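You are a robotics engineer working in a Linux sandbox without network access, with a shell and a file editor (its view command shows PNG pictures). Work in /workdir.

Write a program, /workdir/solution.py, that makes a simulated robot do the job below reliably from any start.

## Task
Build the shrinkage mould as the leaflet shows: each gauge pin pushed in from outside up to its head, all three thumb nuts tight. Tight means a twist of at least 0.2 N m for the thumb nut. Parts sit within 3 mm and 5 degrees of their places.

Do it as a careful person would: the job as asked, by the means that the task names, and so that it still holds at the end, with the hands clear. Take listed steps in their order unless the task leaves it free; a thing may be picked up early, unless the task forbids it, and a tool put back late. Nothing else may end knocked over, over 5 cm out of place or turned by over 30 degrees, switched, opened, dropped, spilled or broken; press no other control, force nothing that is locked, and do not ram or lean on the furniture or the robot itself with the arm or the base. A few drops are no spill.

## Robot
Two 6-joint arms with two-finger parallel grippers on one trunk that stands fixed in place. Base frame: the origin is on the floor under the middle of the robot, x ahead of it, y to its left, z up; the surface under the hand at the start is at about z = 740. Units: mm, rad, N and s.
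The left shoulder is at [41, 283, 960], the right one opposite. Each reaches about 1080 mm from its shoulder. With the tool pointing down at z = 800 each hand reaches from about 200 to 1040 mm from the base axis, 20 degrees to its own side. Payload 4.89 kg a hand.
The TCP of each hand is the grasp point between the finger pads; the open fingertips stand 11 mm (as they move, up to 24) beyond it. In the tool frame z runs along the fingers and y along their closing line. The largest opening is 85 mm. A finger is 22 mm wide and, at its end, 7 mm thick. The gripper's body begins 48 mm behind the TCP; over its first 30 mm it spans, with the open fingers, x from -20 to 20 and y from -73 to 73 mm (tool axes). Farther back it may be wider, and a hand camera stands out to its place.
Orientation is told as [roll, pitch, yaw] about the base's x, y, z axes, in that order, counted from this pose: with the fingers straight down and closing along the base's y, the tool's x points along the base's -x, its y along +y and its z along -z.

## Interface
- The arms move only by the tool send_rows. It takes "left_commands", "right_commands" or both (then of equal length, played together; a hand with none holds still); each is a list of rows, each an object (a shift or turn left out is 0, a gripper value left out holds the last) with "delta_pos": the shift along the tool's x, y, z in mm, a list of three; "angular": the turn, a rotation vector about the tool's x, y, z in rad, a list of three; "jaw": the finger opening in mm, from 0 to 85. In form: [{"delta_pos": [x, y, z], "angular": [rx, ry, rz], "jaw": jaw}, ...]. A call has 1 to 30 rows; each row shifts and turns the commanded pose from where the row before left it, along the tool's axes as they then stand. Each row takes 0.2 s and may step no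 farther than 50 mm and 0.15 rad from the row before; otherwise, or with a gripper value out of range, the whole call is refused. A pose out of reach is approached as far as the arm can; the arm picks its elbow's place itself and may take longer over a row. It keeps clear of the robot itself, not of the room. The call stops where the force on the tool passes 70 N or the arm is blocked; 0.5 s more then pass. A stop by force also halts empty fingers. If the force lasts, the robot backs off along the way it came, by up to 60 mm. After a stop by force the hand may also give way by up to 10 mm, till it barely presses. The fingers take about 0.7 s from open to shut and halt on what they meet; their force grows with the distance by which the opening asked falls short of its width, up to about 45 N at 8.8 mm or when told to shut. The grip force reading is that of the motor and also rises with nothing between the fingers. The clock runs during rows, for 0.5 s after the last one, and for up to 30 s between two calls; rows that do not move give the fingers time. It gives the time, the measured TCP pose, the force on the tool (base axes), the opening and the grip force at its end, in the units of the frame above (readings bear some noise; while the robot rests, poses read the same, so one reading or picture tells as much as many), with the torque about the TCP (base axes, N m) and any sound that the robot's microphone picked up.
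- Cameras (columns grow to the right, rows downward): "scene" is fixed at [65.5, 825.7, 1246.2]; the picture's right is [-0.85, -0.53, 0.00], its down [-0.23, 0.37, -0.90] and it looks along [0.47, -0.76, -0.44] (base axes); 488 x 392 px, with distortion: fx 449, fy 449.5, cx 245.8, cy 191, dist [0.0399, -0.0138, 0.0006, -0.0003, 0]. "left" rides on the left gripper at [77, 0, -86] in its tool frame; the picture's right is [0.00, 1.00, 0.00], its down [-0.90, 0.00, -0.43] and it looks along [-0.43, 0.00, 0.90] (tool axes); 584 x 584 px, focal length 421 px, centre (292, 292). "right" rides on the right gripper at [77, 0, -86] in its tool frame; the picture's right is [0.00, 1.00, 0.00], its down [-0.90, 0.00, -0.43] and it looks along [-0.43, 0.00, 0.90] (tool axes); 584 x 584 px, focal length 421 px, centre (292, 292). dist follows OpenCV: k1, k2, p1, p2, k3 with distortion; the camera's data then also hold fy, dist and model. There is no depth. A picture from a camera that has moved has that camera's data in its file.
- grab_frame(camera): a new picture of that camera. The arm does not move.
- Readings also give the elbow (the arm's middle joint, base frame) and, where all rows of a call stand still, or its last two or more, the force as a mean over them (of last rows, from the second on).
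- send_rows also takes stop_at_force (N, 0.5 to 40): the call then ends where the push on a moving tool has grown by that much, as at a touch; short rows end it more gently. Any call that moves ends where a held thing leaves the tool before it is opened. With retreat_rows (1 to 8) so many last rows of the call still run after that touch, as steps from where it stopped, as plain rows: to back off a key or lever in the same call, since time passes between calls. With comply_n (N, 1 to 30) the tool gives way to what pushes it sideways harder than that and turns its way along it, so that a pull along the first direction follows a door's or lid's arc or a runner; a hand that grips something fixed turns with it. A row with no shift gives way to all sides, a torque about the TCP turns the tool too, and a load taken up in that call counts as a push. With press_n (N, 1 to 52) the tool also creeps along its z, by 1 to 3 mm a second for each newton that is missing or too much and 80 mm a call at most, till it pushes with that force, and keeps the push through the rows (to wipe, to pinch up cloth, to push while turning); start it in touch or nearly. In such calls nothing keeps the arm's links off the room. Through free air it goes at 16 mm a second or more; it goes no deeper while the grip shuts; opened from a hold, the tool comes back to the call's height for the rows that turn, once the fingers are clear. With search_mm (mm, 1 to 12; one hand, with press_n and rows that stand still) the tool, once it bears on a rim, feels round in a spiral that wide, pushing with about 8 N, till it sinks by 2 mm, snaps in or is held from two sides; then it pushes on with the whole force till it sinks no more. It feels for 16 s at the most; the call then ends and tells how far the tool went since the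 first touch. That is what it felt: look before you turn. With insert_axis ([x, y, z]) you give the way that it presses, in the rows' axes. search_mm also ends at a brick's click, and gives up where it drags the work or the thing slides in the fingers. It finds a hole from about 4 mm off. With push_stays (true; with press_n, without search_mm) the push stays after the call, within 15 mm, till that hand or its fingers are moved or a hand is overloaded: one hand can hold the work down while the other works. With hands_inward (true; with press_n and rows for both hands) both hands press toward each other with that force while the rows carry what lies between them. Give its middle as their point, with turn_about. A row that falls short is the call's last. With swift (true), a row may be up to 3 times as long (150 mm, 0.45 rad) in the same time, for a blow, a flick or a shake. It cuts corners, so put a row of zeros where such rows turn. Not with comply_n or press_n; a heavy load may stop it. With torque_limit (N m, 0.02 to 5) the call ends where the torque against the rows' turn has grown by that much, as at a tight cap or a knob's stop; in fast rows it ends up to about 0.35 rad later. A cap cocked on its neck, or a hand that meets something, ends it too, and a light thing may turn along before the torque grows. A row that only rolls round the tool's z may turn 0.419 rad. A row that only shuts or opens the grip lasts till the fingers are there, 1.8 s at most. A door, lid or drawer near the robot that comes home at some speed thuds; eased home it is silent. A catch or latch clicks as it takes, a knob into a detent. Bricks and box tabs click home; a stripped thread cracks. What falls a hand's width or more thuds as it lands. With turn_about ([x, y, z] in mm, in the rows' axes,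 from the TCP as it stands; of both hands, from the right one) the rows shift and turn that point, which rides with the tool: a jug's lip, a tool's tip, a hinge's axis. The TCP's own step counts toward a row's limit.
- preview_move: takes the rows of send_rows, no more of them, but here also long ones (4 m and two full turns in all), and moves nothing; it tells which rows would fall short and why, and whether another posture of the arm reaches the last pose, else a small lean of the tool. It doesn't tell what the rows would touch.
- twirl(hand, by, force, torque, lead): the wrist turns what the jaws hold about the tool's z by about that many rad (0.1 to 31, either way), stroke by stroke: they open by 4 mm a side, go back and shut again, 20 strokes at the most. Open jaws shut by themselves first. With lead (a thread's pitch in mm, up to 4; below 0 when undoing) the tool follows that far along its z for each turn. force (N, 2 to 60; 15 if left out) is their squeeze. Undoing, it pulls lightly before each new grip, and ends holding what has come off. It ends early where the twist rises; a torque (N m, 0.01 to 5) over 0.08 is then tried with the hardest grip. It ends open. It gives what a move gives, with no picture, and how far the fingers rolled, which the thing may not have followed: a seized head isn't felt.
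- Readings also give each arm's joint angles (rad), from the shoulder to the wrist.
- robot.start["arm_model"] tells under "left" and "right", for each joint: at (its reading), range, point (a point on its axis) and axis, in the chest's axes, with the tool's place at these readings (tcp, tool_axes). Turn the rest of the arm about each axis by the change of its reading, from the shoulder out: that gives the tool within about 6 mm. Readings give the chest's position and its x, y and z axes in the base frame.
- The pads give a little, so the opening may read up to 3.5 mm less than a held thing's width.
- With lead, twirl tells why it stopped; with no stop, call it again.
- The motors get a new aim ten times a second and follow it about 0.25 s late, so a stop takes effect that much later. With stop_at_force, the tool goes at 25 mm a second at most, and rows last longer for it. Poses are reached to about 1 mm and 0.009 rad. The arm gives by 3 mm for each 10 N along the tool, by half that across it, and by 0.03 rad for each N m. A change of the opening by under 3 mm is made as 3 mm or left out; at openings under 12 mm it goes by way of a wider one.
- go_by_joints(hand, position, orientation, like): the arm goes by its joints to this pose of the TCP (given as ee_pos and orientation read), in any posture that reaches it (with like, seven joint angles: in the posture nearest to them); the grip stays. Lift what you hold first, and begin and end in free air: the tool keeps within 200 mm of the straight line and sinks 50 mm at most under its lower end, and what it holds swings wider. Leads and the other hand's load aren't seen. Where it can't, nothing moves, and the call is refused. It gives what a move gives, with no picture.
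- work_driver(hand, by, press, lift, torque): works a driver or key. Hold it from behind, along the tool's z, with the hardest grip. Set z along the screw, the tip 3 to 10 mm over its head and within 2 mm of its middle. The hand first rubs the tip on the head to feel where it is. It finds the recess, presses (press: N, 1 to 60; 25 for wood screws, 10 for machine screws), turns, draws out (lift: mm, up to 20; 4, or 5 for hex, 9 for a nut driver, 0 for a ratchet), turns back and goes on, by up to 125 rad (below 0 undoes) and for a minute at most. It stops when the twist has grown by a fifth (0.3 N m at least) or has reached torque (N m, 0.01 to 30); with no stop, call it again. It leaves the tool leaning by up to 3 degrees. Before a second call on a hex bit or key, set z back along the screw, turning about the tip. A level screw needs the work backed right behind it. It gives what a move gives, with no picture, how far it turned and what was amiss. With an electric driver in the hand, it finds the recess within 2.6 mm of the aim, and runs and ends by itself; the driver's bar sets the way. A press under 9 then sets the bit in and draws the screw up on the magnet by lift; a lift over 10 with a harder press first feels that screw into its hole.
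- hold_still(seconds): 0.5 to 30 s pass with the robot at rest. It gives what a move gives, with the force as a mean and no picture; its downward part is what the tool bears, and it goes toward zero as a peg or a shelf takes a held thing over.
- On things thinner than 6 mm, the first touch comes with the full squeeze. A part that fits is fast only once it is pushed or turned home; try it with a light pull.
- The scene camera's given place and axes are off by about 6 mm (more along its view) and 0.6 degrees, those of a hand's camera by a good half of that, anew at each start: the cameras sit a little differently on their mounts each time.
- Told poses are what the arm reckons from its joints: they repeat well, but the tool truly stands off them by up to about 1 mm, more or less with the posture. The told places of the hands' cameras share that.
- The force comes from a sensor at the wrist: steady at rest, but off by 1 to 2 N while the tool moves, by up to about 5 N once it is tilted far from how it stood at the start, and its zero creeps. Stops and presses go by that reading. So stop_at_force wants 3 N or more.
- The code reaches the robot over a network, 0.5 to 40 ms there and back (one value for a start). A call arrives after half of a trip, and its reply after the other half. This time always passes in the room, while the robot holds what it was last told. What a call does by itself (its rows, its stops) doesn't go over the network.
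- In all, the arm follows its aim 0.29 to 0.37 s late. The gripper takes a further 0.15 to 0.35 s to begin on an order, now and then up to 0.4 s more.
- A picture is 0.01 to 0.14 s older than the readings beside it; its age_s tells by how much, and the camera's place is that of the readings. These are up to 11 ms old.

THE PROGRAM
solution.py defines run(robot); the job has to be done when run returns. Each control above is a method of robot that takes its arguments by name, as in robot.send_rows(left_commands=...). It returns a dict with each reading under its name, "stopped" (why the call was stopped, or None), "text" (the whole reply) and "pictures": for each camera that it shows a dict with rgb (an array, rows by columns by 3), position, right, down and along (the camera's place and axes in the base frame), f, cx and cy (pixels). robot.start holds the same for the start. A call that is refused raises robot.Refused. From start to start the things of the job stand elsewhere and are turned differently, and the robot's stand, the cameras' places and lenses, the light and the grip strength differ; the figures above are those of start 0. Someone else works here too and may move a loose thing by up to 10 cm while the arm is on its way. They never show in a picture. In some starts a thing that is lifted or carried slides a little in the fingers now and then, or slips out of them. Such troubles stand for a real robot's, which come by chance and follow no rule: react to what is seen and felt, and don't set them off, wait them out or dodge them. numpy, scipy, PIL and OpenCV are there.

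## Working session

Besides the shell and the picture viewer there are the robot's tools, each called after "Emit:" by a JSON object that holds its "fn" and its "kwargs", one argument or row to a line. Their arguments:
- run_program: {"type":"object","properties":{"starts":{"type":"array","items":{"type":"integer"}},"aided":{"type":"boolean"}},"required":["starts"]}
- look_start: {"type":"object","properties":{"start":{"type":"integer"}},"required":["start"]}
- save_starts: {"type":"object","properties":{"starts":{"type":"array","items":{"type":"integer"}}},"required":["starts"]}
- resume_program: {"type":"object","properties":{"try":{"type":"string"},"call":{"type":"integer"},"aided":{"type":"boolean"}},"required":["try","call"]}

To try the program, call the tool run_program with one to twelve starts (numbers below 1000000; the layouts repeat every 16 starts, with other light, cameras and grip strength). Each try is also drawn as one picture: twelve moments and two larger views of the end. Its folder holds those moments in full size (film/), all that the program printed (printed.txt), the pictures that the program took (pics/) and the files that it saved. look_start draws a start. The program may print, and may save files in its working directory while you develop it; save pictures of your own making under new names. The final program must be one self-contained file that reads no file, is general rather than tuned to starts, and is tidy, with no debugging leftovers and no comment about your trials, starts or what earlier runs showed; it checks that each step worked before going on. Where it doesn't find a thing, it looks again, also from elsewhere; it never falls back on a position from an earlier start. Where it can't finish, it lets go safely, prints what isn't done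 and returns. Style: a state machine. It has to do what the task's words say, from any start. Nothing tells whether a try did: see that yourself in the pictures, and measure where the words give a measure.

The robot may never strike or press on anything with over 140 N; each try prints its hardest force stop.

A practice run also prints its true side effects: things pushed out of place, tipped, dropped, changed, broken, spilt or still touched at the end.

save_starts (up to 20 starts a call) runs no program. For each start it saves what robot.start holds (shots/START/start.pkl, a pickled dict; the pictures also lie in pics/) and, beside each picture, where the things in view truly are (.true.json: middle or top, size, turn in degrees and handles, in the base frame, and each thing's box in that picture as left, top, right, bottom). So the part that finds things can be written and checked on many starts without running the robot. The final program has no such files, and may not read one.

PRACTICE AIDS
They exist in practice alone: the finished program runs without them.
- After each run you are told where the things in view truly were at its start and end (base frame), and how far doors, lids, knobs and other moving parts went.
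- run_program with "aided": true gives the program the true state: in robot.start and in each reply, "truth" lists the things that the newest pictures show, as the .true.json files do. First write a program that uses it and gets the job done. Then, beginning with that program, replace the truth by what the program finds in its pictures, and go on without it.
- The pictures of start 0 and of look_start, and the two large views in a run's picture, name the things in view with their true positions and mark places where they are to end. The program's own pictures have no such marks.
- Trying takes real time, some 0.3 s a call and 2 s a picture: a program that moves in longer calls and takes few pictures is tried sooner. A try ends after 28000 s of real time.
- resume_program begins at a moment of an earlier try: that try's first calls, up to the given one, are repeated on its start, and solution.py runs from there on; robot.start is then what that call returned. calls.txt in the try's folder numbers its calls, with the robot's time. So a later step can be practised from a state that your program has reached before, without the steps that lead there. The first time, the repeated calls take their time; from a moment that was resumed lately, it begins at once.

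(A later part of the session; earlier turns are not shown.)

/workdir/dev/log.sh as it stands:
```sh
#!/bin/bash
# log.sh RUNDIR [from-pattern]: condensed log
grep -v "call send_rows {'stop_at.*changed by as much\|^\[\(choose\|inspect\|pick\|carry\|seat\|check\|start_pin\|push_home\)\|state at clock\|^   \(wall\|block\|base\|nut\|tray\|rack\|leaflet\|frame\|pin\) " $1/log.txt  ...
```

View /tmp/a.png

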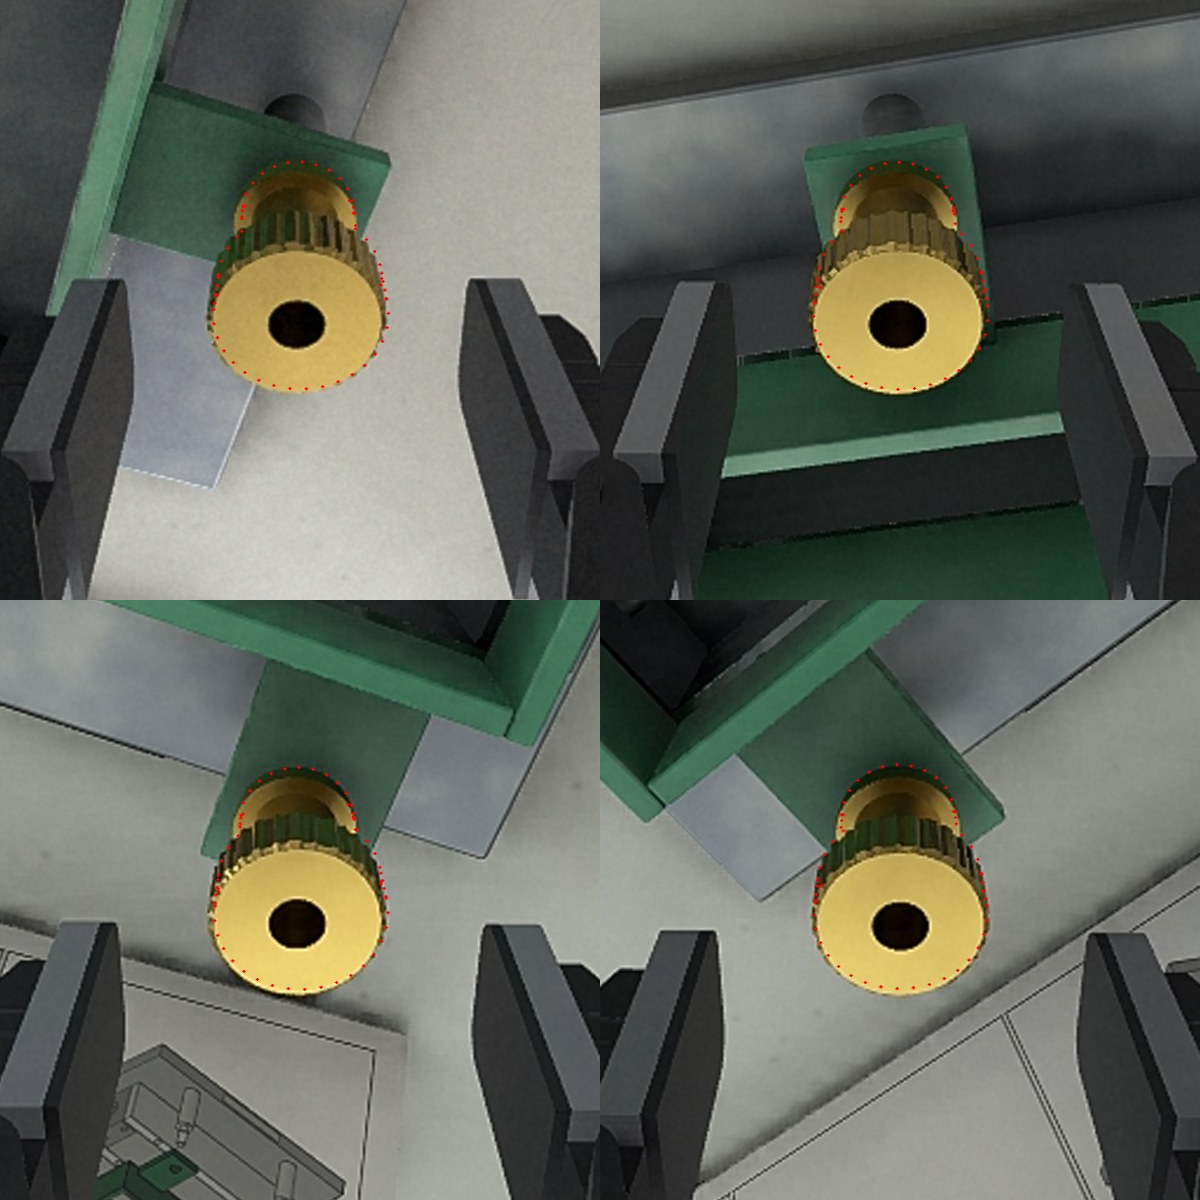

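```bash
cd /workdir && cat src/30_views.py; sed -n 1,200p src/50_finding.py
```

```text
# --------------------------------------------------------------------------- pictures

def sample(image, uv):
    """The image's values at an array of sub-pixel places."""
    flat = uv.reshape(-1, 2).astype(np.float32)
    grid = np.zeros((-(-len(flat) // 1024) * 1024, 2), np.float32)
    grid[:len(flat)] = flat
    values = cv2.remap(image, grid.reshape(-1, 1024, 2), None, cv2.INTER_LINEAR, borderMode=cv2.BORDER_REPLICATE)
    return values.reshape(len(grid), -1)[:len(flat)].reshape(uv.shape[:-1] + image.shape[2:])


class Camera:
    """What has been learnt about a hand's camera: its mount, the offset of its told places, its colour cast."""

    def __init__(self):
        self.mount, self.offset, self.gains = np.eye(4), np.zeros(3), np.ones(3, np.float32)

    def balance(self, pictures):
        """Takes the commonest bright colour, the bench's, for grey."""
        pixels = np.vstack([p[:340:4, ::4].reshape(-1, 3) for p in pictures]).astype(np.float32)
        level = pixels.mean(1)
        pixels = pixels[(level > np.percentile(level, 40)) & (pixels.max(1) < 250)]
        warmth = pixels[:, 0] / (pixels[:, 2] + 1)
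        bench = np.median(pixels[warmth > np.median(warmth)], axis=0)
        self.gains = bench.mean() / bench


class View:
    """One picture of a hand's camera, with the pose it was taken from."""

    def __init__(self, picture, camera, jaw):
        self.rgb, self.camera, self.jaw = picture["rgb"], camera, round(jaw)
        self.f, self.centre = picture["f"], np.array([picture["cx"], picture["cy"]]) - 0.5
        axes = np.column_stack([picture["right"], picture["down"], picture["along"]])
        self.told = pose(picture["position"] + camera.offset, Rotation.from_matrix(axes).as_matrix())
        self.tool = self.told @ inverse(CAMERA_IN_TOOL)
        self.fingers = Bodies([s.placed(self.tool) for s in finger_solids(self.jaw) + HAND_SOLIDS[:1]])

    @property
    def T(self):
        return self.told @ self.camera.mount

    @property
    def eye(self):
        return self.T[:3, 3]

    def project(self, points):
        T = self.T
        q = (points - T[:3, 3]) @ T[:3, :3]
        return q[..., :2] / np.maximum(q[..., 2:], 1e-3) * self.f + self.centre

    def on_level(self, uv, z):
        """Where the sight lines of these pixels meet the level z."""
        rays = np.concatenate([(uv - self.centre) / self.f, np.ones(uv.shape[:-1] + (1,))], -1) @ self.T[:3, :3].T
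        return self.eye + rays * ((z - self.eye[2]) / np.minimum(rays[..., 2:], -1e-3))

    def within(self, uv, border=2):
        return ((uv > border) & (uv < np.array(self.rgb.shape[1::-1]) - 1 - border)).all(-1)

    def colour(self):
        return cv2.GaussianBlur(self.rgb.astype(np.float32) * self.camera.gains, (0, 0), 0.7)

    def grey(self):
        return self.colour.mean(2)

    def light(self):
        return np.log(self.grey + 6)

    def brass(self):
        r, g, b = cv2.split(self.colour + 6)
        return np.log(np.minimum(r, (r + g) / 2) / b)

    def green(self):
        r, g, b = cv2.split(self.colour + 6)
        return np.log(g / np.maximum(r, (r + b) / 2))

    def open(self):
        """1 where the picture shows the room and not the hand itself."""
        mask = np.ones(self.rgb.shape[:2], np.float32)
        to_camera = inverse(CAMERA_IN_TOOL @ self.camera.mount)
        for solid in finger_solids(self.jaw) + HAND_SOLIDS[:1]:
            q = carry(to_camera @ solid.T, np.array(list(itertools.product((-1, 1), repeat=3))) * (solid.half + 3))
            uv = q[:, :2] / np.maximum(q[:, 2:], 5) * self.f + self.centre
            cv2.fillConvexPoly(mask, cv2.convexHull(uv.astype(np.int32)), 0)
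        mask[[0, -1]], mask[:, [0, -1]] = 0, 0
        return mask

    def sees(self, points):
        return sample(self.open, self.project(points)) > 0.99


def seek_edges(view, shape, T, reach, blockers):
    """Looks across a shape's outline for the picture's edges.

    Gives the outline's points, their normals in the picture, the offsets of the edges found
    (pixels) and how sharp each one is (0 to 1)."""
    p, t, inner, look = shape.outline(carry(inverse(T), view.eye))
    world = carry(T, p)
    uv = view.project(world)
    along = view.project(carry(T, p + 0.1 * t)) - uv
    usable = view.within(uv, 3) & (np.linalg.norm(along, axis=1) > 0.02)
    usable &= ~view.fingers.hide(view.eye, world, 0.3, 0.995)
    if blockers is not None:
        usable &= ~blockers.hide(view.eye, world, until=0.99)
    if not usable.any():
        return None
    p, uv, look, along = p[usable], uv[usable], look[usable], unit(along[usable])
    normal = along[:, ::-1] * (1, -1)
    normal *= np.where(((uv - view.project(carry(T, inner[usable]))) * normal).sum(1) < 0, -1, 1)[:, None]
    steps = np.arange(-reach - 1.5, reach + 1.51, 0.5)
    grid = (uv[:, None, None] + steps[:, None, None] * normal[:, None, None]
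            + np.array([-1.2, 0, 1.2])[:, None] * along[:, None, None])
    colour = sample(view.colour, grid).mean(2)
    rise = colour[:, 4:] - colour[:, :-4]
    level = np.maximum(colour.mean((1, 2)), 25)[:, None]
    slope = np.sqrt((rise ** 2).mean(2)) / level
    signed = look >= LOOKS.index("hole")
    slope[signed] = (rise.mean(2) / level)[signed]
    golden = look == LOOKS.index("brass")
    if golden.any():
        brass = sample(view.brass, grid[golden]).mean(2)
        slope[golden] = (brass[:, :-4] - brass[:, 4:]) * 0.6
    steps = steps[3:-3]
    before, here, after = slope[:, :-2], slope[:, 1:-1], slope[:, 2:]
    peaks = np.where((here >= before) & (here > after) & (here > 0), here, 0)
    best = (np.sqrt(peaks) * np.exp(-0.5 * (steps / (0.8 * reach)) ** 2)).argmax(1)
    rows = np.arange(len(p))
    a, b, c = before[rows, best], here[rows, best], after[rows, best]
    offset = steps[best] + 0.5 * np.clip(0.5 * (a - c) / np.minimum(a - 2 * b + c, -1e-6), -0.5, 0.5)
    sharp = np.clip((peaks[rows, best] - 0.025) / 0.08, 0, 1)
    return p, normal, offset, sharp


def nudged(T, change, frame):
    """T, shifted and turned about its own origin by six amounts (mm, degrees) along a frame's axes."""
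    return pose(T[:3, 3] + frame @ change[:3], turn(frame @ np.radians(change[3:])) @ T[:3, :3])


def fit_edges(views, shape, T, freedom, reaches=(5, 3, 2, 2), frame=np.eye(3), blockers=None):
    """Moves a shape until its outline lies on the edges in the views.

    `freedom` holds how far it may be expected to shift and turn (mm, degrees) along the frame's
    axes. Gives the pose and the share of the outline that the pictures bear out."""
    freedom = np.asarray(freedom, float)
    total = np.zeros(6)
    for reach in reaches:
        slopes, offsets, weights = [], [], []
        for view in views:
            found = seek_edges(view, shape, T, reach, blockers)
            if found is not None:
                p, normal, offset, sharp = found
                uv = view.project(carry(T, p))
                slopes.append(np.stack([((view.project(carry(nudged(T, 0.01 * e, frame), p)) - uv) * normal).sum(1)
                                        for e in np.eye(6)], 1) * (100 * freedom))
                offsets.append(offset)
                weights.append(sharp)
        if not offsets:
            return T, 0.0
        J, r, w = np.vstack(slopes), np.concatenate(offsets), np.concatenate(weights)
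        step = np.zeros(6)
        for scale in (reach, reach / 2, reach / 3, reach / 4, reach / 4):
            trust = w / (1 + ((r - J @ step) / scale) ** 2) ** 2
            step = np.linalg.solve(J.T @ (J * trust[:, None]) + np.eye(6), J.T @ (trust * r) - total)
        total += step
        T = nudged(T, step * freedom, frame)
    return T, float((w * np.exp(-0.5 * (r - J @ step) ** 2)).sum() / max(len(w), 30))


# --------------------------------------------------------------------------- finding things

BENCH_AREA = (260, 1120, -720, 720)


class Plan:
    """A grid over part of the bench, on which the views are laid together at a chosen level."""

    def __init__(self, views, area, cell):
        self.views, self.cell = views, cell
        self.xy = np.stack(np.meshgrid(np.arange(area[0], area[1], cell), np.arange(area[2], area[3], cell)), -1)

    def layers(self, channel, z):
        points = np.concatenate([self.xy, np.full(self.xy.shape[:2] + (1,), z)], -1)
        for view in self.views:
            uv = view.project(points)
            shown = sample(view.open, uv) > 0.99
            if shown.any():
                yield view, sample(channel(view), uv), shown

    def mean(self, channel, z):
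        """The mean of the views at this level, and where any of them shows it."""
        total, count = np.zeros((2,) + self.xy.shape[:2], np.float32)
        for _, layer, shown in self.layers(channel, z):
            total += layer * shown
            count += shown
        return total / np.maximum(count, 1), count > 0

    def sweep(self, probes, yaws, count, gap):
        """The best places (score, x, y, yaw) for a pattern. probes(yaw) gives (map, offsets) pairs."""
        best = np.full(self.xy.shape[:2], -9, np.float32)
        best_yaw, (rows, columns) = np.zeros_like(best), best.shape
        for yaw in yaws:
            total, number = np.zeros_like(best), 0
            for values, offsets in probes(yaw):
                cells = np.rint(np.asarray(offsets) @ about(UP, yaw)[:2, :2].T / self.cell).astype(int)
                pad = np.abs(cells).max()
                padded = np.pad(values, pad)
                for i, j in cells + pad:
                    total += padded[j:j + rows, i:i + columns]
                number += len(cells)
            total /= number
            best_yaw[total > best] = yaw
            np.maximum(best, total, out=best)
        found = []
        for _ in range(count):
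            j, i = np.unravel_index(best.argmax(), best.shape)
            found.append((float(best[j, i]), *self.xy[j, i], float(best_yaw[j, i])))
            cv2.circle(best, (int(i), int(j)), int(gap / self.cell), -9, -1)
        return found


def facing(views, T, most=4):
    """The nearest views that show a place."""
    place = T[:3, 3]
    showing = [v for v in views if v.within(v.project(place), 5)]
    return sorted(showing, key=lambda v: np.linalg.norm(v.eye - place) * (1 if v.sees(place[None])[0] else 2))[:most]


def distinct(things, gap, least):
    """The best-fitting things, no two of them nearer than the gap."""
    kept = []
    for thing in sorted(things, key=lambda t: -t.score):
        if thing.score > least and all(apart(thing.T, other.T) > gap for other in kept):
            kept.append(thing)
    return kept


def inside(area, place):
    return area[0] < place[0] < area[1] and area[2] < place[1] < area[3]


def dowel_spots(view):
    """The middles of the small brass spots in a view."""
    backdrop = cv2.medianBlur(np.clip(view.brass * 128 + 128, 0, 255).astype(np.uint8), 41) / 128 - 1
    rise = (view.brass - backdrop) * view.open
    count, labels, boxes, _ = cv2.connectedComponentsWithStats((rise > 0.22).astype(np.uint8))
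    spots = []
    for label in range(1, count):
        x, y, w, h, area = boxes[label]
        window = np.s_[max(y - 3, 0):y + h + 3, max(x - 3, 0):x + w + 3]
        if 5 < area < 700 and view.open[window].all():
            own = labels[window] == label
            near = cv2.dilate(own.astype(np.uint8), np.ones((5, 5)))
            weight = np.clip((rise[window] / np.percentile(rise[window][own], 80) - 0.25) / 0.45, 0, 1) * near
            rows, columns = np.mgrid[window]
            spots.append(np.array([(weight * columns).sum(), (weight * rows).sum()]) / weight.sum())
    return np.array(spots).reshape(-1, 2)


def find_dowel_pattern(views):
    """The bare base's pose from its dowels, or None. It may be out by a half turn."""
    best, best_votes = None, 9
    for view in views:
        spots = view.on_level(dowel_spots(view), BENCH + DOWEL_MIDDLE)[:80, :2]
        for yaw in range(0, 180, 2) if len(spots) > 9 else ():
            origins = (spots[:, None] - (DOWELS @ about(UP, yaw).T)[None, :, :2]).reshape(-1, 2)
            votes = cKDTree(origins).query_ball_point(origins, 4.0, return_length=True)
            if votes.max() > best_votes:
                best, best_votes = level_pose(*origins[votes.argmax()], BENCH, yaw), votes.max()
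    return best


def calibrate(camera, views, base):
    """Learns how a camera sits on its mount from views of the dowels. Gives the base's pose or None."""
    spots = [dowel_spots(view) for view in views]
    start = np.r_[camera.mount[:3, 3], np.degrees(turn_of(camera.mount[:3, :3])), base[:3, 3], heading(base)]

    def misses(x, matches):
        camera.mount = pose(x[:3], turn(np.radians(x[3:6])))
        dowels = carry(level_pose(*x[6:]), DOWELS)
        seen = [(view.project(dowels[index]) - uv).ravel() for view, index, uv in matches]
        return np.concatenate(seen + [x[:3] / 20, x[3:6] / 2, [(x[8] - BENCH) / 2]])

    x, matches = start, []
    for reach in (9, 5, 2.5, 1.5):
        misses(x, matches)
        dowels, matches = carry(level_pose(*x[6:]), DOWELS), []
        for view, uv in zip(views, spots):
            if len(uv):
                gaps, nearest = cKDTree(uv).query(view.project(dowels))
                index = np.flatnonzero(gaps * np.linalg.norm(dowels - view.eye, axis=1) / view.f < reach)
                if len(index) > 4:
                    matches.append((view, index, uv[nearest[index]]))
        x = least_squares(misses, x, args=(matches,), loss="soft_l1", f_scale=0.5).x
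    spread = np.median(np.abs(misses(x, matches)))
    if len(matches) < 3 or sum(len(m[1]) for m in matches) < 40 or spread > 0.6:
        misses(start, [])
        return None
    return level_pose(*x[6:])


def stud_side(views, base):
    """The base's pose with the half turn settled by its studs."""
    studs = Shape([s for x, y in STUDS for s in stud_solids(x, y)])
    ways = [base, base @ pose(axes=about(UP, 180))]
    return max(ways, key=lambda T: fit_edges(views, studs, T, (0.3, 0.3, 0.3, 0, 0, 0.1), (2,))[1])


def hole_depth(light, reach):
    """How much darker each cell is than the darkest of eight round it."""
    angles = np.arange(8) * np.pi / 4
    ring = [cv2.warpAffine(light, np.float32([[1, 0, reach * math.cos(a)], [0, 1, reach * math.sin(a)]]),
                           light.shape[::-1], borderMode=cv2.BORDER_REPLICATE) for a in angles]
    return np.min(ring, axis=0) - light


def holes_show(views, thing):
    """How darkly both dowel holes of a wall's or block's best-seen end show in the views."""
    angles = np.arange(8) * np.pi / 4
    ring = np.vstack([np.zeros(3), 4.0 * np.stack([np.cos(angles), np.sin(angles), 0 * angles], 1)])
    depths = np.zeros((2, 2))
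    for index, (middle, normal, _) in enumerate(thing.shape.holes[:4]):
        points = carry(thing.T, middle + ring)
        light = [sample(v.light, v.project(points)) for v in views
                 if v.sees(points).all() and unit(v.eye - points[0]) @ thing.T[:3, :3] @ normal > 0.25]
        depths.flat[index] = np.median([values[1:].min() - values[0] for values in light]) if light else 0
    return depths.min(0).max()


def has_flanks(view, ends, half):
    """Whether an even strip of this half width, with a plain edge, runs between two points."""
    spine = ends[0] + np.linspace(0.25, 0.75, 7)[:, None] * (ends[1] - ends[0])
    out = np.array([-half - 2.2, -half + 2.2, 0, half - 2.2, half + 2.2])[:, None] * unit(np.cross(UP, ends[1] - ends[0]))
    light = sample(view.light, view.project(spine[:, None] + out))
    steps = np.median(np.abs(np.diff(light, axis=1)), axis=0)
    return steps[[0, 3]].max() > 0.12 and steps[1:3].max() < 0.2


def small_holes(view, area, level):
    """The places at this level where a view shows a dark spot of a dowel hole's size."""
    corners = view.on_level(np.array([[0, 0], [1, 0], [0, 1], [1, 1]]) * view.rgb.shape[1::-1], level)
    low, high = np.maximum(corners.min(0)[:2], area[::2]), np.minimum(corners.max(0)[:2], area[1::2])
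    if (high - low).min() > 20:
        plan = Plan([view], (low[0], high[0], low[1], high[1]), 0.9)
        for _, light, shown in plan.layers(lambda v: v.light, level):
            depth = hole_depth(light, 3.9 / plan.cell) * shown
            holes = plan.xy[(depth > 0.16) & (depth == cv2.dilate(depth, np.ones((7, 7))))]
            return np.c_[holes, np.full(len(holes), level)]
    return np.zeros((0, 3))


def find_standing(kind, views, area, blockers=None):
    """Walls or end blocks that stand upright, found by the two holes in their tops."""
    pitch, slack = (120, 5.0) if kind == "wall" else (24, 2.0)
    shape, guesses = SHAPES[kind], []
    for view in views:
        holes = small_holes(view, area, BENCH + 44)
        for pair in cKDTree(holes).query_pairs(pitch + slack):
            ends = holes[list(pair)]
            way = ends[1] - ends[0]
            if np.linalg.norm(way) > pitch - slack and has_flanks(view, ends, shape.solids[0].half[1]):
                for z in (BENCH + 40, BENCH + 48):
                    middle = view.on_level(view.project(ends), z).mean(0) - 20 * UP
                    T = level_pose(*middle, math.degrees(math.atan2(way[1], way[0])))
                    if all(apart(T, other.T) > 1.5 for other in guesses):
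                        score = fit_edges(facing(views, T), shape, T, (1, 1, 1, 0, 0, 1), (3,), blockers=blockers)[1]
                        guesses.append(Thing(kind, T, score))
```

```bash
cd /workdir && dev/log.sh runs/009_start3 'MOVE.* nut' 200 | sed "s/{'hand': '\(left\|right\)', 'by': 31, 'torque': 0.35, 'lead': 1.25}//" | grep -v "seen 0\|width 26\|taken\|put_down" | tail -42 | head -30; echo ------; dev/log.sh runs/009_start6 'MOVE.* pin' 200 | sed "s/{'hand': '\(left\|right\)', 'by': 31, 'torque': 0.35, 'lead': 1.25}//" | grep -B9 -A12 "start_pin:\|pick: the pin"
```

```text
   MOVE left nut at [497. 651. 866.] -> [585. 330. 770.] cost 0.9 grip 1.0 open 42 held [-0.2 -0.  18. ] lean 32/52 cpu 71
carry: the left hand has no clear way
TROUBLE left [494.05 660.06 881.76] 26.8 1281.0
[recover]
   MOVE left nut at [497. 651. 868.] -> [585. 330. 770.] cost 0.9 grip 1.0 open 42 held [-0.2 -0.  18. ] lean 32/52 cpu 71
carry: the left hand has no clear way
TROUBLE left [494.15 659.96 883.06] 26.8 1283.1
[recover]
   MOVE left nut at [497. 652. 869.] -> [585. 330. 770.] cost 0.9 grip 1.0 open 42 held [-0.2 -0.  18. ] lean 32/52 cpu 71
carry: the left hand has no clear way
TROUBLE left [494.05 660.66 884.06] 26.8 1285.1
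[recover]
   MOVE left nut at [497. 652. 870.] -> [585. 330. 770.] cost 0.9 grip 1.0 open 42 held [-0.2 -0.  18. ] lean 32/52 cpu 71
carry: the left hand has no clear way
TROUBLE left [494.15 660.56 884.96] 26.8 1287.2
[recover]
   MOVE left nut at [498. 652. 870.] -> [585. 330. 770.] cost 0.9 grip 1.0 open 42 held [-0.2 -0.  18. ] lean 32/52 cpu 71
carry: the left hand has no clear way
TROUBLE left [494.25 660.36 885.76] 26.8 1289.3
[recover]
   MOVE left nut at [498. 652. 872.] -> [585. 330. 770.] cost 0.9 grip 1.0 open 42 held [-0.2 -0.  18. ] lean 32/52 cpu 71
carry: the left hand has no clear way
TROUBLE left [494.45 660.56 887.06] 26.8 1291.3
[recover]
   MOVE left nut at [497. 651. 872.] -> [585. 330. 770.] cost 0.9 grip 1.0 open 42 held [-0.2 -0.  18. ] lean 32/52 cpu 72
carry: the left hand has no clear way
TROUBLE left [494.05 660.16 887.76] 26.8 1293.4
[recover]
   MOVE left nut at [498. 651. 874.] -> [585. 330. 770.] cost 0.9 grip 1.0 open 42 held [-0.2 -0.  18. ] lean 32/52 cpu 72
carry: the left hand has no clear way
------
   clock 654
@d050   filled? ('pin', 0) 0.55 [-0.77 -0.02  0.  ] [0.55 0.23 0.13 0.13]
   MOVE right pin at [ 642. -493.  748.] -> ('pin', 5) cost 2.0 grip 0.0 open 29 held [-6.5  0.  19.3] lean 0/0 cpu 54
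@d051   seen 0.75 [ 1.08 -0.16 -1.55] yaw 3.06 rise -1.8 z 6.0
   MOVE right pin at [ 643. -493.  748.] -> ('pin', 5) cost 1.3 grip 0.0 open 29 held [-6.5  0.  19.3] lean 0/0 cpu 55
   width 15.6 [ 0.1 -0.4 -0.4] [ 0.13 -0.42  0.66]
   taken 1.4 0.39
@d052   brass -0.3 0.23
@d053   mould 0.63 [ 0.81 -0.05 -0.01] -0.26
start_pin: something is in the way of the pin
TROUBLE right [ 624.86 -150.83  800.44] 15.6 683.8
[recover]
   MOVE right pin at [ 624. -146.  838.] -> [ 500. -170.  748.] cost 0.3 grip 0.0 open 29 held [-5.1 -0.  19.3] lean 0/0 cpu 56
   brass -0.7 0.21
@d054[put_down]
   rest [ 0.29  0.12 -7.52] [-0.3 -0.5  0.4]
[search]
@d055   MOVE right pin at [ 500. -170.  748.] -> ('pin', 5) cost 1.7 grip 0.0 open 29 held [-6.5  0.  19.3] lean 0/0 cpu 58
@d056   seen 0.49 [1.27 0.24 1.39] yaw -2.90 rise -8.5 z 8.9
   MOVE right pin at [ 501. -170.  748.] -> ('pin', 5) cost 1.3 grip 0.0 open 29 held [-6.5  0.  19.3] lean 0/0 cpu 59
   width 15.6 [ 0.  -0.4 -0.9] [-0.46  0.11  0.09]
   taken -5.0 0.39
@d057pick: the pin is not between the fingers as it should be
TROUBLE right [ 494.27 -169.3   766.85] 24.5 731.3
[recover]
[search]
   found pin 0.86 [ 504.55 -169.34  749.26] [0. 0. 1.] yaw -1 []
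@d058   MOVE right pin at [ 505. -169.  748.] -> ('pin', 5) cost 1.7 grip 0.0 open 29 held [-6.5  0.  19.3] lean 0/0 cpu 61
@d059   seen 0.85 [0.4  0.15 1.65] yaw -0.99 rise -1.6 z 9.2
   MOVE right pin at [ 505. -169.  748.] -> ('pin', 5) cost 1.3 grip 0.0 open 29 held [-6.5  0.  19.3] lean 0/0 cpu 62
   width 15.6 [-0.3 -0.6 -0.4] [ 0.35 -0.05 -0.21]
   taken -0.6 0.40
@d060   brass -0.7 0.40
@d061   mould 0.63 [ 0.13 -0.25  0.01] 0.04
   brass -0.6 0.40
```

```bash
cd /workdir && dev/log.sh runs/009_start6 'MOVE.* nut' 200 | sed "s/{'hand': '\(left\|right\)', 'by': 31, 'torque': 0.35, 'lead': 1.25}//" | grep -v "put_down\|twirled\|\[recover\|\[search" | head -75
```

```text
   MOVE left nut at [693. 395. 753.] -> [610. 230. 770.] cost 3.0 grip 1.0 open 42 held [-0.  0. 18.] lean 31/52 cpu 69
@d077   seen 0.79 [ 0.61 -0.29  0.44] yaw 0.47 rise -5.5 z 13.8
   MOVE left nut at [694. 395. 754.] -> [610. 230. 770.] cost 2.6 grip 1.0 open 42 held [ 0.  0. 18.] lean 25/60 cpu 70
   width 26.9 [-0.3 -1.1 -1.5] [ 0.51 -0.14  0.53]
   taken 1.2 0.35
@d078   brass -0.5 0.36
   rest [-0.58 -0.43 -0.91] [ 1.5 -1.3  3.8]
   MOVE left nut at [610. 230. 770.] -> ('nut', 0) cost 0.6 grip 0.0 open 42 held [ 0.  0. 18.] lean 0/0 cpu 70
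@d080   seen 0.76 [ 0.26 -0.15 -0.17] yaw -0.62 rise -88.4 z 29.8
   MOVE left nut at [610. 230. 770.] -> ('nut', 0) cost 0.3 grip 0.0 open 42 held [ 0.  0. 18.] lean 0/0 cpu 70
   width 26.9 [ 0.2 -1.7 -0.3] [ 0.85 -0.42  0.05]
   taken 1.2 0.39
@d081   call send_rows {} stopped in row 8 (left hand): the held thing left the tool; the commanded pose is now the measured one [ 0.1 -1.3 -1.2] 0.0 | left joints allow a turn about the tool's z of: [2.61
pick: the nut slipped out of the fingers
TROUBLE left [610.46 229.4  885.79] 0.0 947.5
   found nut 0.84 [561.91 241.23 753.14] [-0.09  0.    1.  ] yaw 22 []
@d082   MOVE left nut at [487. 440. 754.] -> [560. 380. 770.] cost 2.9 grip 1.0 open 42 held [-0.  0. 18.] lean 33/52 cpu 74
@d083   seen 0.70 [ 0.73 -0.91 -0.45] yaw 0.68 rise -5.6 z 13.6
   MOVE left nut at [488. 439. 754.] -> [560. 380. 770.] cost 2.7 grip 1.0 open 42 held [ 0.  0. 18.] lean 24/60 cpu 75
   width 26.9 [-1.2 -1.5 -0.6] [-0.28  0.16 -0.27]
   taken -0.7 0.36
@d084   brass -0.8 0.37
   rest [-0.39 -0.19  0.56] [-0.1 -2.3  3.8]
   MOVE left nut at [560. 380. 770.] -> ('nut', 0) cost 0.6 grip 0.0 open 42 held [ 0.  0. 18.] lean 0/0 cpu 75
@d086   seen 0.76 [ 1.41 -0.07 -0.33] yaw 179.69 rise -89.8 z 29.7
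   MOVE left nut at [561. 380. 770.] -> ('nut', 0) cost 0.3 grip 0.0 open 42 held [ 0.  0. 18.] lean 0/0 cpu 76
   width 26.9 [ 0.6 -1.6 -0.8] [0.53 0.49 0.41]
   taken 0.9 0.39
@d087   brass -0.1 0.40
@d088   mould 0.62 [ 0.18 -0.63 -0.04] 0.21
[start_nut]
   rest [  0.01  -0.21 -11.93] [-0.4 -1.3 -1.7]
[tighten]
   call twirl  None [ 0.4 -1.5 -1.1] 41.1 | fingers rolled: 17.104 / strokes: 6
   call twirl  None [ 0.2 -0.8 -0.8] 41.1 | fingers rolled: 15.708 / strokes: 6
   call twirl  None [ 0.9 -1.5 -0.8] 40.8 | fingers rolled: 9.425 / strokes: 7
   call twirl  the twist at the wrist rose to the torque asked for [ 0.6 -1.7 -1.5] 40.8 | fingers rolled: 3.421 / strokes: 4 / stopped: the twi
   clock 1257
@d089   filled? ('nut', 0) 0.63 [ 0.95 -0.01  0.01] [0.63 0.29 0.22 0.19]
   MOVE left nut at [562. 241. 753.] -> [560. 230. 770.] cost 2.9 grip 1.0 open 42 held [-0.  0. 18.] lean 33/52 cpu 77
@d090   seen 0.81 [0.72 0.4  0.08] yaw -0.25 rise -6.1 z 13.2
   MOVE left nut at [563. 242. 753.] -> [560. 230. 770.] cost 2.6 grip 1.0 open 42 held [ 0.  0. 18.] lean 24/60 cpu 78
   width 25.8 [ 1.4 -0.1 -2. ] [-0.66  0.37 -0.49]
   taken -1.2 0.37
@d091   brass -0.8 0.36
   rest [0.69 0.04 0.59] [ 0.6 -1.   3.2]
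   MOVE left nut at [560. 230. 770.] -> ('nut', 1) cost 0.6 grip 0.0 open 42 held [ 0.  0. 18.] lean 0/0 cpu 78
@d093   seen 0.82 [-0.14  0.14  0.12] yaw -0.10 rise -89.6 z 30.1
   MOVE left nut at [560. 230. 770.] -> ('nut', 1) cost 0.3 grip 0.0 open 42 held [ 0.  0. 18.] lean 0/0 cpu 78
   width 25.8 [ 1.1 -1.  -0.5] [0.36 0.62 0.16]
   taken 0.7 0.39
@d094   call send_rows {} stopped in row 7 (left hand): the held thing left the tool; the commanded pose is now the measured one [ 0.5 -0.5 -2. ] 0.0 | left joints allow a turn about the tool's z of: [3.14
pick: the nut slipped out of the fingers
TROUBLE left [560.01 230.94 863.26] 0.0 1303.4
   found nut 0.82 [490.34 220.12 753.36] [-0.11 -0.    0.99] yaw 45 []
@d095   MOVE left nut at [688. 478. 753.] -> [635. 230. 770.] cost 2.8 grip 1.0 open 42 held [-0.  0. 18.] lean 31/52 cpu 82
@d096   seen 0.85 [-0.2  -0.38  2.  ] yaw 1.61 rise -6.5 z 15.4
   MOVE left nut at [688. 477. 755.] -> [635. 230. 770.] cost 2.6 grip 1.0 open 42 held [ 0.  0. 18.] lean 24/60 cpu 82
   width 26.9 [ 0.4 -0.8 -2. ] [-0.1  -0.21  0.16]
   taken 1.1 0.36
@d097   brass -0.4 0.37
   rest [ 0.35  0.08 -2.66] [-1.5 -1.5  1.6]
   MOVE left nut at [635. 230. 770.] -> ('nut', 1) cost 0.6 grip 0.0 open 42 held [ 0.  0. 18.] lean 0/0 cpu 82
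@d099   seen 0.77 [-0.42 -0.44 -0.43] yaw 0.03 rise -89.6 z 29.6
   MOVE left nut at [635. 230. 770.] -> ('nut', 1) cost 0.3 grip 0.0 open 42 held [ 0.  0. 18.] lean 0/0 cpu 83
   width 26.9 [ 1.1 -0.7 -0.6] [ 0.19 -0.06 -0.08]
   taken 0.1 0.38
@d100   call send_rows {} stopped in row 9 (left hand): the held thing left the tool; the commanded pose is now the measured one [ 0.9 -0.7 -1.9] 0.0 | left joints allow a turn about the tool's z of: [3.66
pick: the nut slipped out of the fingers
TROUBLE left [634.66 229.35 899.48] 0.0 1371.4
   found nut 0.87 [565.36 353.76 753.08] [-0.14 -0.    0.99] yaw 125 []
@d101   MOVE left nut at [490. 220. 753.] -> [560. 230. 770.] cost 2.8 grip 1.0 open 42 held [-0.  0. 18.] lean 32/52 cpu 86
@d102   seen 0.80 [ 0.94  0.47 -0.03] yaw 0.02 rise -6.3 z 13.3
   MOVE left nut at [491. 221. 753.] -> [560. 230. 770.] cost 2.7 grip 1.0 open 42 held [ 0.  0. 18.] lean 24/60 cpu 86
   width 25.8 [ 2.3 -0.3 -1.3] [ 0.39 -0.58  0.53]
```

```bash
cd /workdir && grep -h "slipped out" -B12 runs/00[6-9]*/log.txt 2>/dev/null | grep "slipped\|call send_rows {} " | cut -c1-150; for s in 1 2 3 6 7 9; do echo start $s lifts $(grep -c "^\[carry" runs/009_start$s/log.txt) nuts $(grep -c "MOVE.*nut" runs/009_start$s/log.txt); cat runs/009_start$s/printed.txt | uniq -c | head -20; done; python3 - <<'E'
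import cv2,numpy as np,glob
fs=['runs/009_start6/d081_taken.jpg','runs/009_start6/d087_taken.jpg','runs/009_start6/d094_taken.jpg','runs/009_start6/d100_taken.jpg']
ims=[cv2.imread(f) for f in fs]
cv2.imwrite('/tmp/a.png',cv2.resize(np.vstack([np.hstack(ims[:2]),np.hstack(ims[2:])]),None,fx=.75,fy=.75))
E
```

```text
   call send_rows {} stopped in row 14 (left hand): the held thing left the tool; the commanded pose is now the measured one [3.1 0.7 0.7] 0.0 | left 
carry: the nut slipped out of the fingers
   call send_rows {} stopped in row 8 (left hand): the held thing left the tool; the commanded pose is now the measured one [3.3 0.9 0.4] 0.0 | left j
carry: the nut slipped out of the fingers
   call send_rows {} stopped in row 7 (right hand): the held thing left the tool; the commanded pose is now the measured one [-0.2  0.3  0. ] 0.0 | ri
pick: the wall slipped out of the fingers
   call send_rows {} stopped in row 17 (right hand): the held thing left the tool; the commanded pose is now the measured one [ 0.3 -0.2 -0.2] 0.0 | r
carry: the block slipped out of the fingers
   call send_rows {} stopped in row 8 (left hand): the held thing left the tool; the commanded pose is now the measured one [ 0.1 -1.3 -1.2] 0.0 | lef
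pick: the nut slipped out of the fingers
   call send_rows {} stopped in row 7 (left hand): the held thing left the tool; the commanded pose is now the measured one [ 0.5 -0.5 -2. ] 0.0 | lef
pick: the nut slipped out of the fingers
   call send_rows {} stopped in row 9 (left hand): the held thing left the tool; the commanded pose is now the measured one [ 0.9 -0.7 -1.9] 0.0 | lef
pick: the nut slipped out of the fingers
   call send_rows {} stopped in row 5 (left hand): the held thing left the tool; the commanded pose is now the measured one [ 2.  -0.6 -1.4] 0.0 | lef
carry: the nut slipped out of the fingers
start 1 lifts 25 nuts 18
      1 pick: the fingers did not shut on the nut
      2 carry: the nut slipped out of the fingers
      1 The mould is built.
start 2 lifts 32 nuts 21
      1 carry: the pin has slid in the fingers
      1 check: the nut is not seen in its place
      1 carry: the nut has slid in the fingers
      1 start_nut: the left hand was stopped: the arm fell short
      1 start_nut: the nut does not sit on its stud
      1 Not done: 3 x nut
start 3 lifts 33 nuts 21
      1 pick: the wall slipped out of the fingers
      1 inspect: the pin is not where it was
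     12 carry: the left hand has no clear way
      1 Not done: 1 x nut
start 6 lifts 34 nuts 30
      1 carry: the block slipped out of the fingers
      1 start_pin: something is in the way of the pin
      1 pick: the pin is not between the fingers as it should be
      3 pick: the nut slipped out of the fingers
      1 carry: the nut slipped out of the fingers
      1 check: the nut is not seen in its place
      2 carry: the nut has slid in the fingers
      1 Not done: 2 x nut
start 7 lifts 23 nuts 16
      1 pick: the fingers did not shut on the pin
      1 check: the nut is not seen in its place
      2 choose: no nut can be taken
      1 check: the nut is not seen in its place
      1 The mould is built.
start 9 lifts 24 nuts 12
      1 The mould is built.
```

View /tmp/a.png

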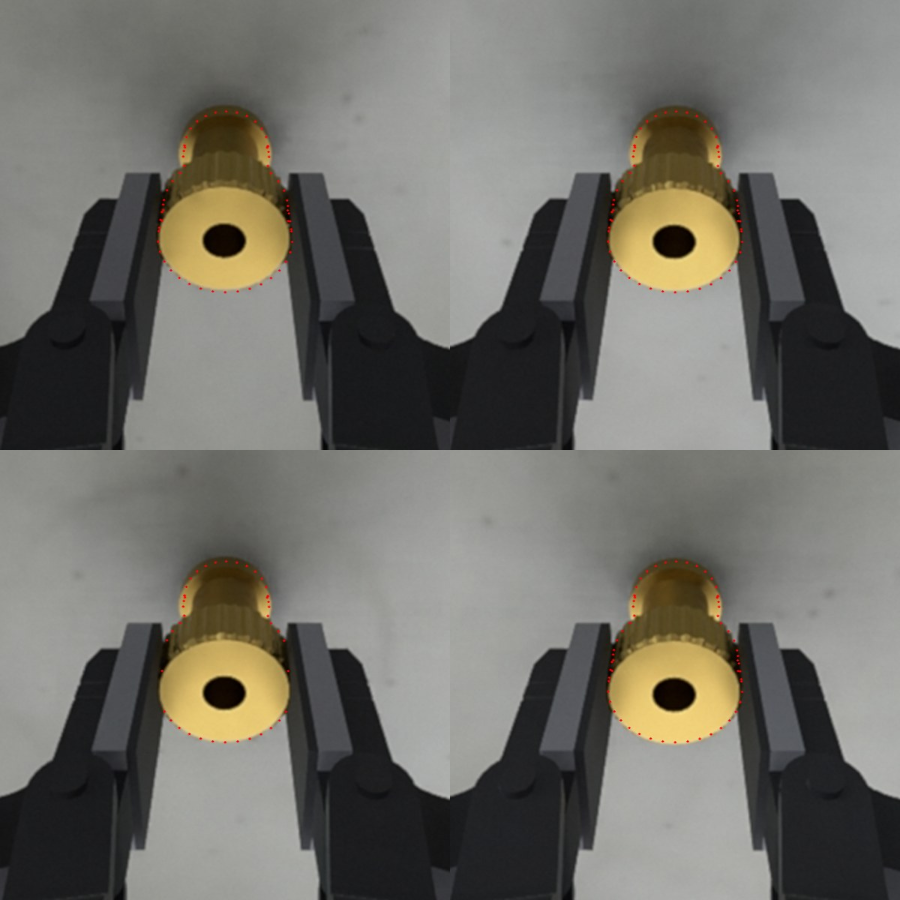

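```bash
cd /workdir && dev/log.sh runs/009_start1 'MOVE.* nut' 150 | grep -B6 "slipped" | grep "MOVE\|slipped\|send_rows"; dev/log.sh runs/009_start6 'MOVE.* nut' 150 | sed "s/{'hand': '\(left\|right\)', 'by': 31, 'torque': 0.35, 'lead': 1.25}//" | grep -v "put_down\|twirled\|\[recover\|\[search\|seen 0\|width" | tail -50 | cut -c1-130 | head -42; echo; dev/log.sh runs/009_start7 'MOVE.* nut' 150 | sed "s/{'hand': '\(left\|right\)', 'by': 31, 'torque': 0.35, 'lead': 1.25}//" | grep -v "put_down\|twirled\|\[recover\|seen 0\|width\|twirl  None\|brass\|taken" | tail -50 | cut -c1-130
```

```text
   MOVE left nut at [781. 514. 754.] -> [760. 205. 770.] cost 8.4 grip 5.0 open 35 held [-4.9  0.  24.5] lean 39/45 cpu 67
   MOVE left nut at [781. 514. 754.] -> [760. 205. 770.] cost 7.6 grip 5.0 open 35 held [-4.9  0.  24.5] lean 42/45 cpu 69
@d074   call send_rows {} stopped in row 14 (left hand): the held thing left the tool; the commanded pose is now the measured one [3.1 0.7 0.7] 0.0 | left 
carry: the nut slipped out of the fingers
   MOVE left nut at [704. 427. 755.] -> [660. 205. 770.] cost 3.1 grip 1.0 open 42 held [-0.  0. 18.] lean 39/45 cpu 82
   MOVE left nut at [705. 427. 754.] -> [660. 205. 770.] cost 3.0 grip 1.0 open 42 held [ 0.  0. 18.] lean 26/60 cpu 84
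@d084   call send_rows {} stopped in row 8 (left hand): the held thing left the tool; the commanded pose is now the measured one [3.3 0.9 0.4] 0.0 | left j
carry: the nut slipped out of the fingers
TROUBLE left [493.62 217.29 882.04] 0.0 1411.4
   found nut 0.81 [513.96 240.53 753.14] [-0.11 -0.    0.99] yaw 29 []
@d104   MOVE left nut at [565. 354. 754.] -> [660. 230. 770.] cost 2.9 grip 1.1 open 42 held [ 0.  0. 18.] lean 30/52 cpu 89
   MOVE left nut at [566. 354. 754.] -> [660. 230. 770.] cost 2.3 grip 1.1 open 42 held [ 0.  0. 18.] lean 29/52 cpu 90
   taken -1.1 0.29
@d106   brass -0.0 0.29
   rest [-0.09  0.2  -0.73] [ 0.1 -0.4 -3.1]
   MOVE left nut at [660. 230. 770.] -> ('nut', 1) cost 0.7 grip 0.0 open 42 held [ 0.  0. 18.] lean 0/0 cpu 90
   MOVE left nut at [659. 230. 770.] -> ('nut', 1) cost 0.4 grip 0.0 open 42 held [ 0.  0. 18.] lean 0/0 cpu 91
   taken 1.1 0.39
@d109   brass -0.0 0.39
@d110   mould 0.59 [0.35 0.47 0.02] 0.05
[start_nut]
   rest [ -0.14  -0.12 -12.88] [ 0.6  0.  -1.1]
[tighten]
   call twirl  None [ 1.1 -1.  -0.4] 40.8 | fingers rolled: 20.42 / strokes: 7
   call twirl  None [ 0.6 -0.9 -0.9] 40.5 | fingers rolled: 15.708 / strokes: 6
   call twirl  the twist at the wrist rose to the torque asked for [ 0.2 -0.9 -1. ] 40.1 | fin
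   clock 1679
@d111   filled? ('nut', 1) 0.38 [ 0.09 -0.    0.  ] [0.38 0.38 0.16 0.11]
check: the nut is not seen in its place
TROUBLE left [464.61  59.84 876.03] 47.9 1679.0
@d112[survey]
   MOVE left nut at [514. 241. 753.] -> [560. 230. 770.] cost 3.2 grip 1.0 open 42 held [-0.  0. 18.] lean 31/52 cpu 100
   MOVE left nut at [514. 240. 753.] -> [560. 230. 770.] cost 2.6 grip 1.0 open 42 held [ 0.  0. 18.] lean 24/60 cpu 101
   taken 0.2 0.37
@d114   brass -0.4 0.38
   rest [-0.47  0.77 -0.18] [-0.4 -1.6  4.3]
   MOVE left nut at [560. 230. 770.] -> ('nut', 1) cost 0.6 grip 0.0 open 42 held [ 0.  0. 18.] lean 0/0 cpu 101
   MOVE left nut at [560. 229. 771.] -> ('nut', 1) cost 0.3 grip 0.0 open 42 held [ 0.  0. 18.] lean 0/0 cpu 101
   taken -0.1 0.39
@d117   brass -1.4 0.29
@d118carry: the nut has slid in the fingers
TROUBLE left [464.73  59.03 899.52] 25.8 1806.4
   MOVE left nut at [465.  59. 882.] -> [560. 230. 770.] cost 0.3 grip 0.0 open 42 held [-0.1 -0.  18. ] lean 0/0 cpu 102
   brass -0.1 0.39
   rest [-0.67  0.01 -0.14] [ 0.3 -1.2  0. ]
@d120[survey]
   MOVE left nut at [560. 230. 770.] -> ('nut', 1) cost 1.0 grip 0.0 open 42 held [ 0.  0. 18.] lean 0/0 cpu 109
   MOVE left nut at [561. 229. 770.] -> ('nut', 1) cost 0.3 grip 0.0 open 42 held [ 0.  0. 18.] lean 0/0 cpu 109
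   taken -0.3 0.38
@d122   brass -1.3 0.30

   MOVE left nut at [634. 229. 770.] -> ('nut', 1) cost 0.5 grip 0.0 open 42 held [ 0.  0. 18.] lean 0/0 cpu 66
@d078   mould 0.65 [-0.06  0.17  0.  ] 0.19
[start_nut]
   rest [  0.23  -0.19 -13.39] [-0.9 -0.5  0.1]
[tighten]
   call twirl  the twist at the wrist rose to the torque asked for [-0.2 -0.5  0.5] 40.9 | fin
   clock 1271
@d079   filled? ('nut', 1) 0.60 [ 0.86 -0.   -0.01] [0.6  0.34 0.34 0.32]
   MOVE left nut at [539. 497. 754.] -> [635. 230. 770.] cost 3.2 grip 1.0 open 42 held [ 0.  0. 18.] lean 40/45 cpu 68
   MOVE left nut at [539. 497. 755.] -> [635. 230. 770.] cost 2.4 grip 1.0 open 42 held [ 0.  0. 18.] lean 30/52 cpu 68
   rest [-0.36  0.38 -0.63] [2.2 4.8 3. ]
   MOVE left nut at [635. 230. 770.] -> ('nut', 2) cost 1.4 grip 0.0 open 42 held [ 0.  0. 18.] lean 0/0 cpu 69
   MOVE left nut at [636. 229. 770.] -> ('nut', 2) cost 0.5 grip 0.0 open 42 held [ 0.  0. 18.] lean 0/0 cpu 69
@d085   mould 0.65 [ 0.21 -0.01 -0.  ] -0.09
[start_nut]
   rest [  0.95   0.47 -12.37] [-0.2 -0.9 -0.7]
[tighten]
   call twirl  the twist at the wrist rose to the torque asked for [ 0.2 -0.7  0.5] 40.9 | fin
   clock 1523
@d086   filled? ('nut', 2) 0.33 [ 0.17  0.   -0.  ] [0.33 0.33 0.19 0.24]
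check: the nut is not seen in its place
TROUBLE left [ 637.95 -120.13  875.85] 48.7 1522.8
[search]
@d087[survey]
TROUBLE right [ 399.26 -588.97  994.16] 85.1 1589.9
[search]
@d088[survey]
TROUBLE right [ 449.87 -541.77 1045.36] 85.1 1674.2
[search]
   found nut 0.60 [ 638.33 -120.68  830.21] [-1.    0.   -0.01] yaw -180 [('nut', 2)]
@d089   MOVE right nut at [ 639. -119.  832.] -> ('nut', 2) cost 0.4 grip 0.0 open 42 held [ 0.  0. 18.] lean 0/0 cpu 89
   MOVE right nut at [ 639. -119.  833.] -> ('nut', 2) cost 0.1 grip 0.0 open 42 held [ 0.  0. 18.] lean 0/0 cpu 89
@d091[tighten]
   call twirl  the twist at the wrist rose to the torque asked for [0.1 0.  0.3] 40.9 | finge
   clock 1727
@d092   filled? ('nut', 2) 0.42 [-0.11 -0.01 -0.  ] [0.42 0.35 0.35 0.36]
check: the nut is not seen in its place
TROUBLE right [ 638.23 -120.09  875.73] 48.7 1726.7
[search]
   found nut 0.77 [ 638.22 -119.95  831.98] [-1.   -0.    0.01] yaw -4 [('nut', 2)]
@d093   MOVE right nut at [ 639. -119.  832.] -> ('nut', 2) cost 0.3 grip 0.0 open 42 held [ 0.  0. 18.] lean 0/0 cpu 91
   MOVE right nut at [ 639. -119.  833.] -> ('nut', 2) cost 0.1 grip 0.0 open 42 held [ 0.  0. 18.] lean 0/0 cpu 92
@d095[tighten]
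   call twirl  the twist at the wrist rose to the torque asked for [ 0.3 -0.7  1.4] 40.9 | fi
   clock 1774
@d096   filled? ('nut', 2) 0.46 [-0.31 -0.    0.  ] [0.46 0.38 0.32 0.32]
[review]
[finish]
The mould is built.
clock 1780 cpu 92
```

```bash
cd /workdir && cat dev/util.py | sed -n 1,200p | grep -n "^def " ; cat dev/t6.py; ls runs/009_start3/*.pkl | tail -5; grep -n "MOVE.*nut" runs/009_start3/log.txt | sed -n 8,11p; grep "^   \(leaflet\|base\)" runs/009_start3/log.txt | head -2
```

```text
4:def picture(f):
6:def draw(view,items,im=None,sc=1):
13:def crop(view,items,T,r,size=400):
22:def tile(ims,cols,out):
26:def ortho(view,T,xs,ys,s,grid=10):
33:def measure(views,make,params,T,free,iters=(6,4,3,2,2,1.5)):
57:def moment(f):
# offline planner test from a pickled bench
from util import *
import pickle
st=pickle.load(open('shots/0/start.pkl','rb'))
class R: start=st
hands=[Hand(R,h) for h in('left','right')]
def bench_from(f):
    b=Bench(); b.base,l,fx=pickle.load(open(f,'rb')); b.loose=[Thing(*x) for x in l]; b.fixtures=[Thing(*x) for x in fx]
    import sol; old=sol.find_plates; sol.find_plates=lambda *a:[]; b.find_fixtures([]); sol.find_plates=old
    return b
def play(b,quiet=False):
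  for i in range(50):
    k=b.next_kind()
    if not k: break
    m=plan_move(b,hands,b.loose_of(k))
    if not m: print('none',k,[t.place for t in b.loose_of(k)]); break
    if not quiet or not m.goal.slot or m.cost>5: dbg_move(m)
    b.loose.remove(m.thing); m.hand.aim=m.hand.pose=m.goal.T@inverse(m.grip.held)
    if m.goal.in_air:
        m.hand.load=Thing(k,m.grip.held); o=hands[m.hand is hands[0]]; P=Planner(b); g=P.taking_over(o,m.hand); m.hand.load=None
        o.aim=o.pose=m.goal.T@inverse(g.held); o.load=Thing(k,g.held); m=P.onward(hands,o,g,True); o.load=None; dbg_move(m)
    if m.goal.slot: b.fit(m.goal.slot)
    else: b.loose.append(Thing(k,m.goal.T))
if __name__=='__main__': play(bench_from(sys.argv[1]),len(sys.argv)>2)
runs/009_start3/state_0798.pkl
runs/009_start3/state_0831.pkl
runs/009_start3/state_1023.pkl
runs/009_start3/state_1057.pkl
runs/009_start3/state_1250.pkl
523:   MOVE left nut at [685. 355. 770.] -> ('nut', 1) cost 0.3 grip 0.0 open 42 held [ 0.  0. 18.] lean 0/0 cpu 68
548:   MOVE left nut at [497. 652. 754.] -> [585. 330. 770.] cost 3.7 grip 1.0 open 42 held [ 0.  0. 18.] lean 33/52 cpu 70
552:   MOVE left nut at [497. 651. 754.] -> [585. 330. 770.] cost 2.3 grip 1.0 open 42 held [ 0.  0. 18.] lean 32/52 cpu 70
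561:   MOVE left nut at [498. 651. 865.] -> [585. 330. 770.] cost 0.9 grip 1.0 open 42 held [-0.2 -0.  18. ] lean 32/52 cpu 71
   base 1.00 [648.54 110.98 740.  ] yaw 93 rise 0.0
   leaflet 0.86 [836.92  60.25 740.  ] yaw 8 rise 0.0
```

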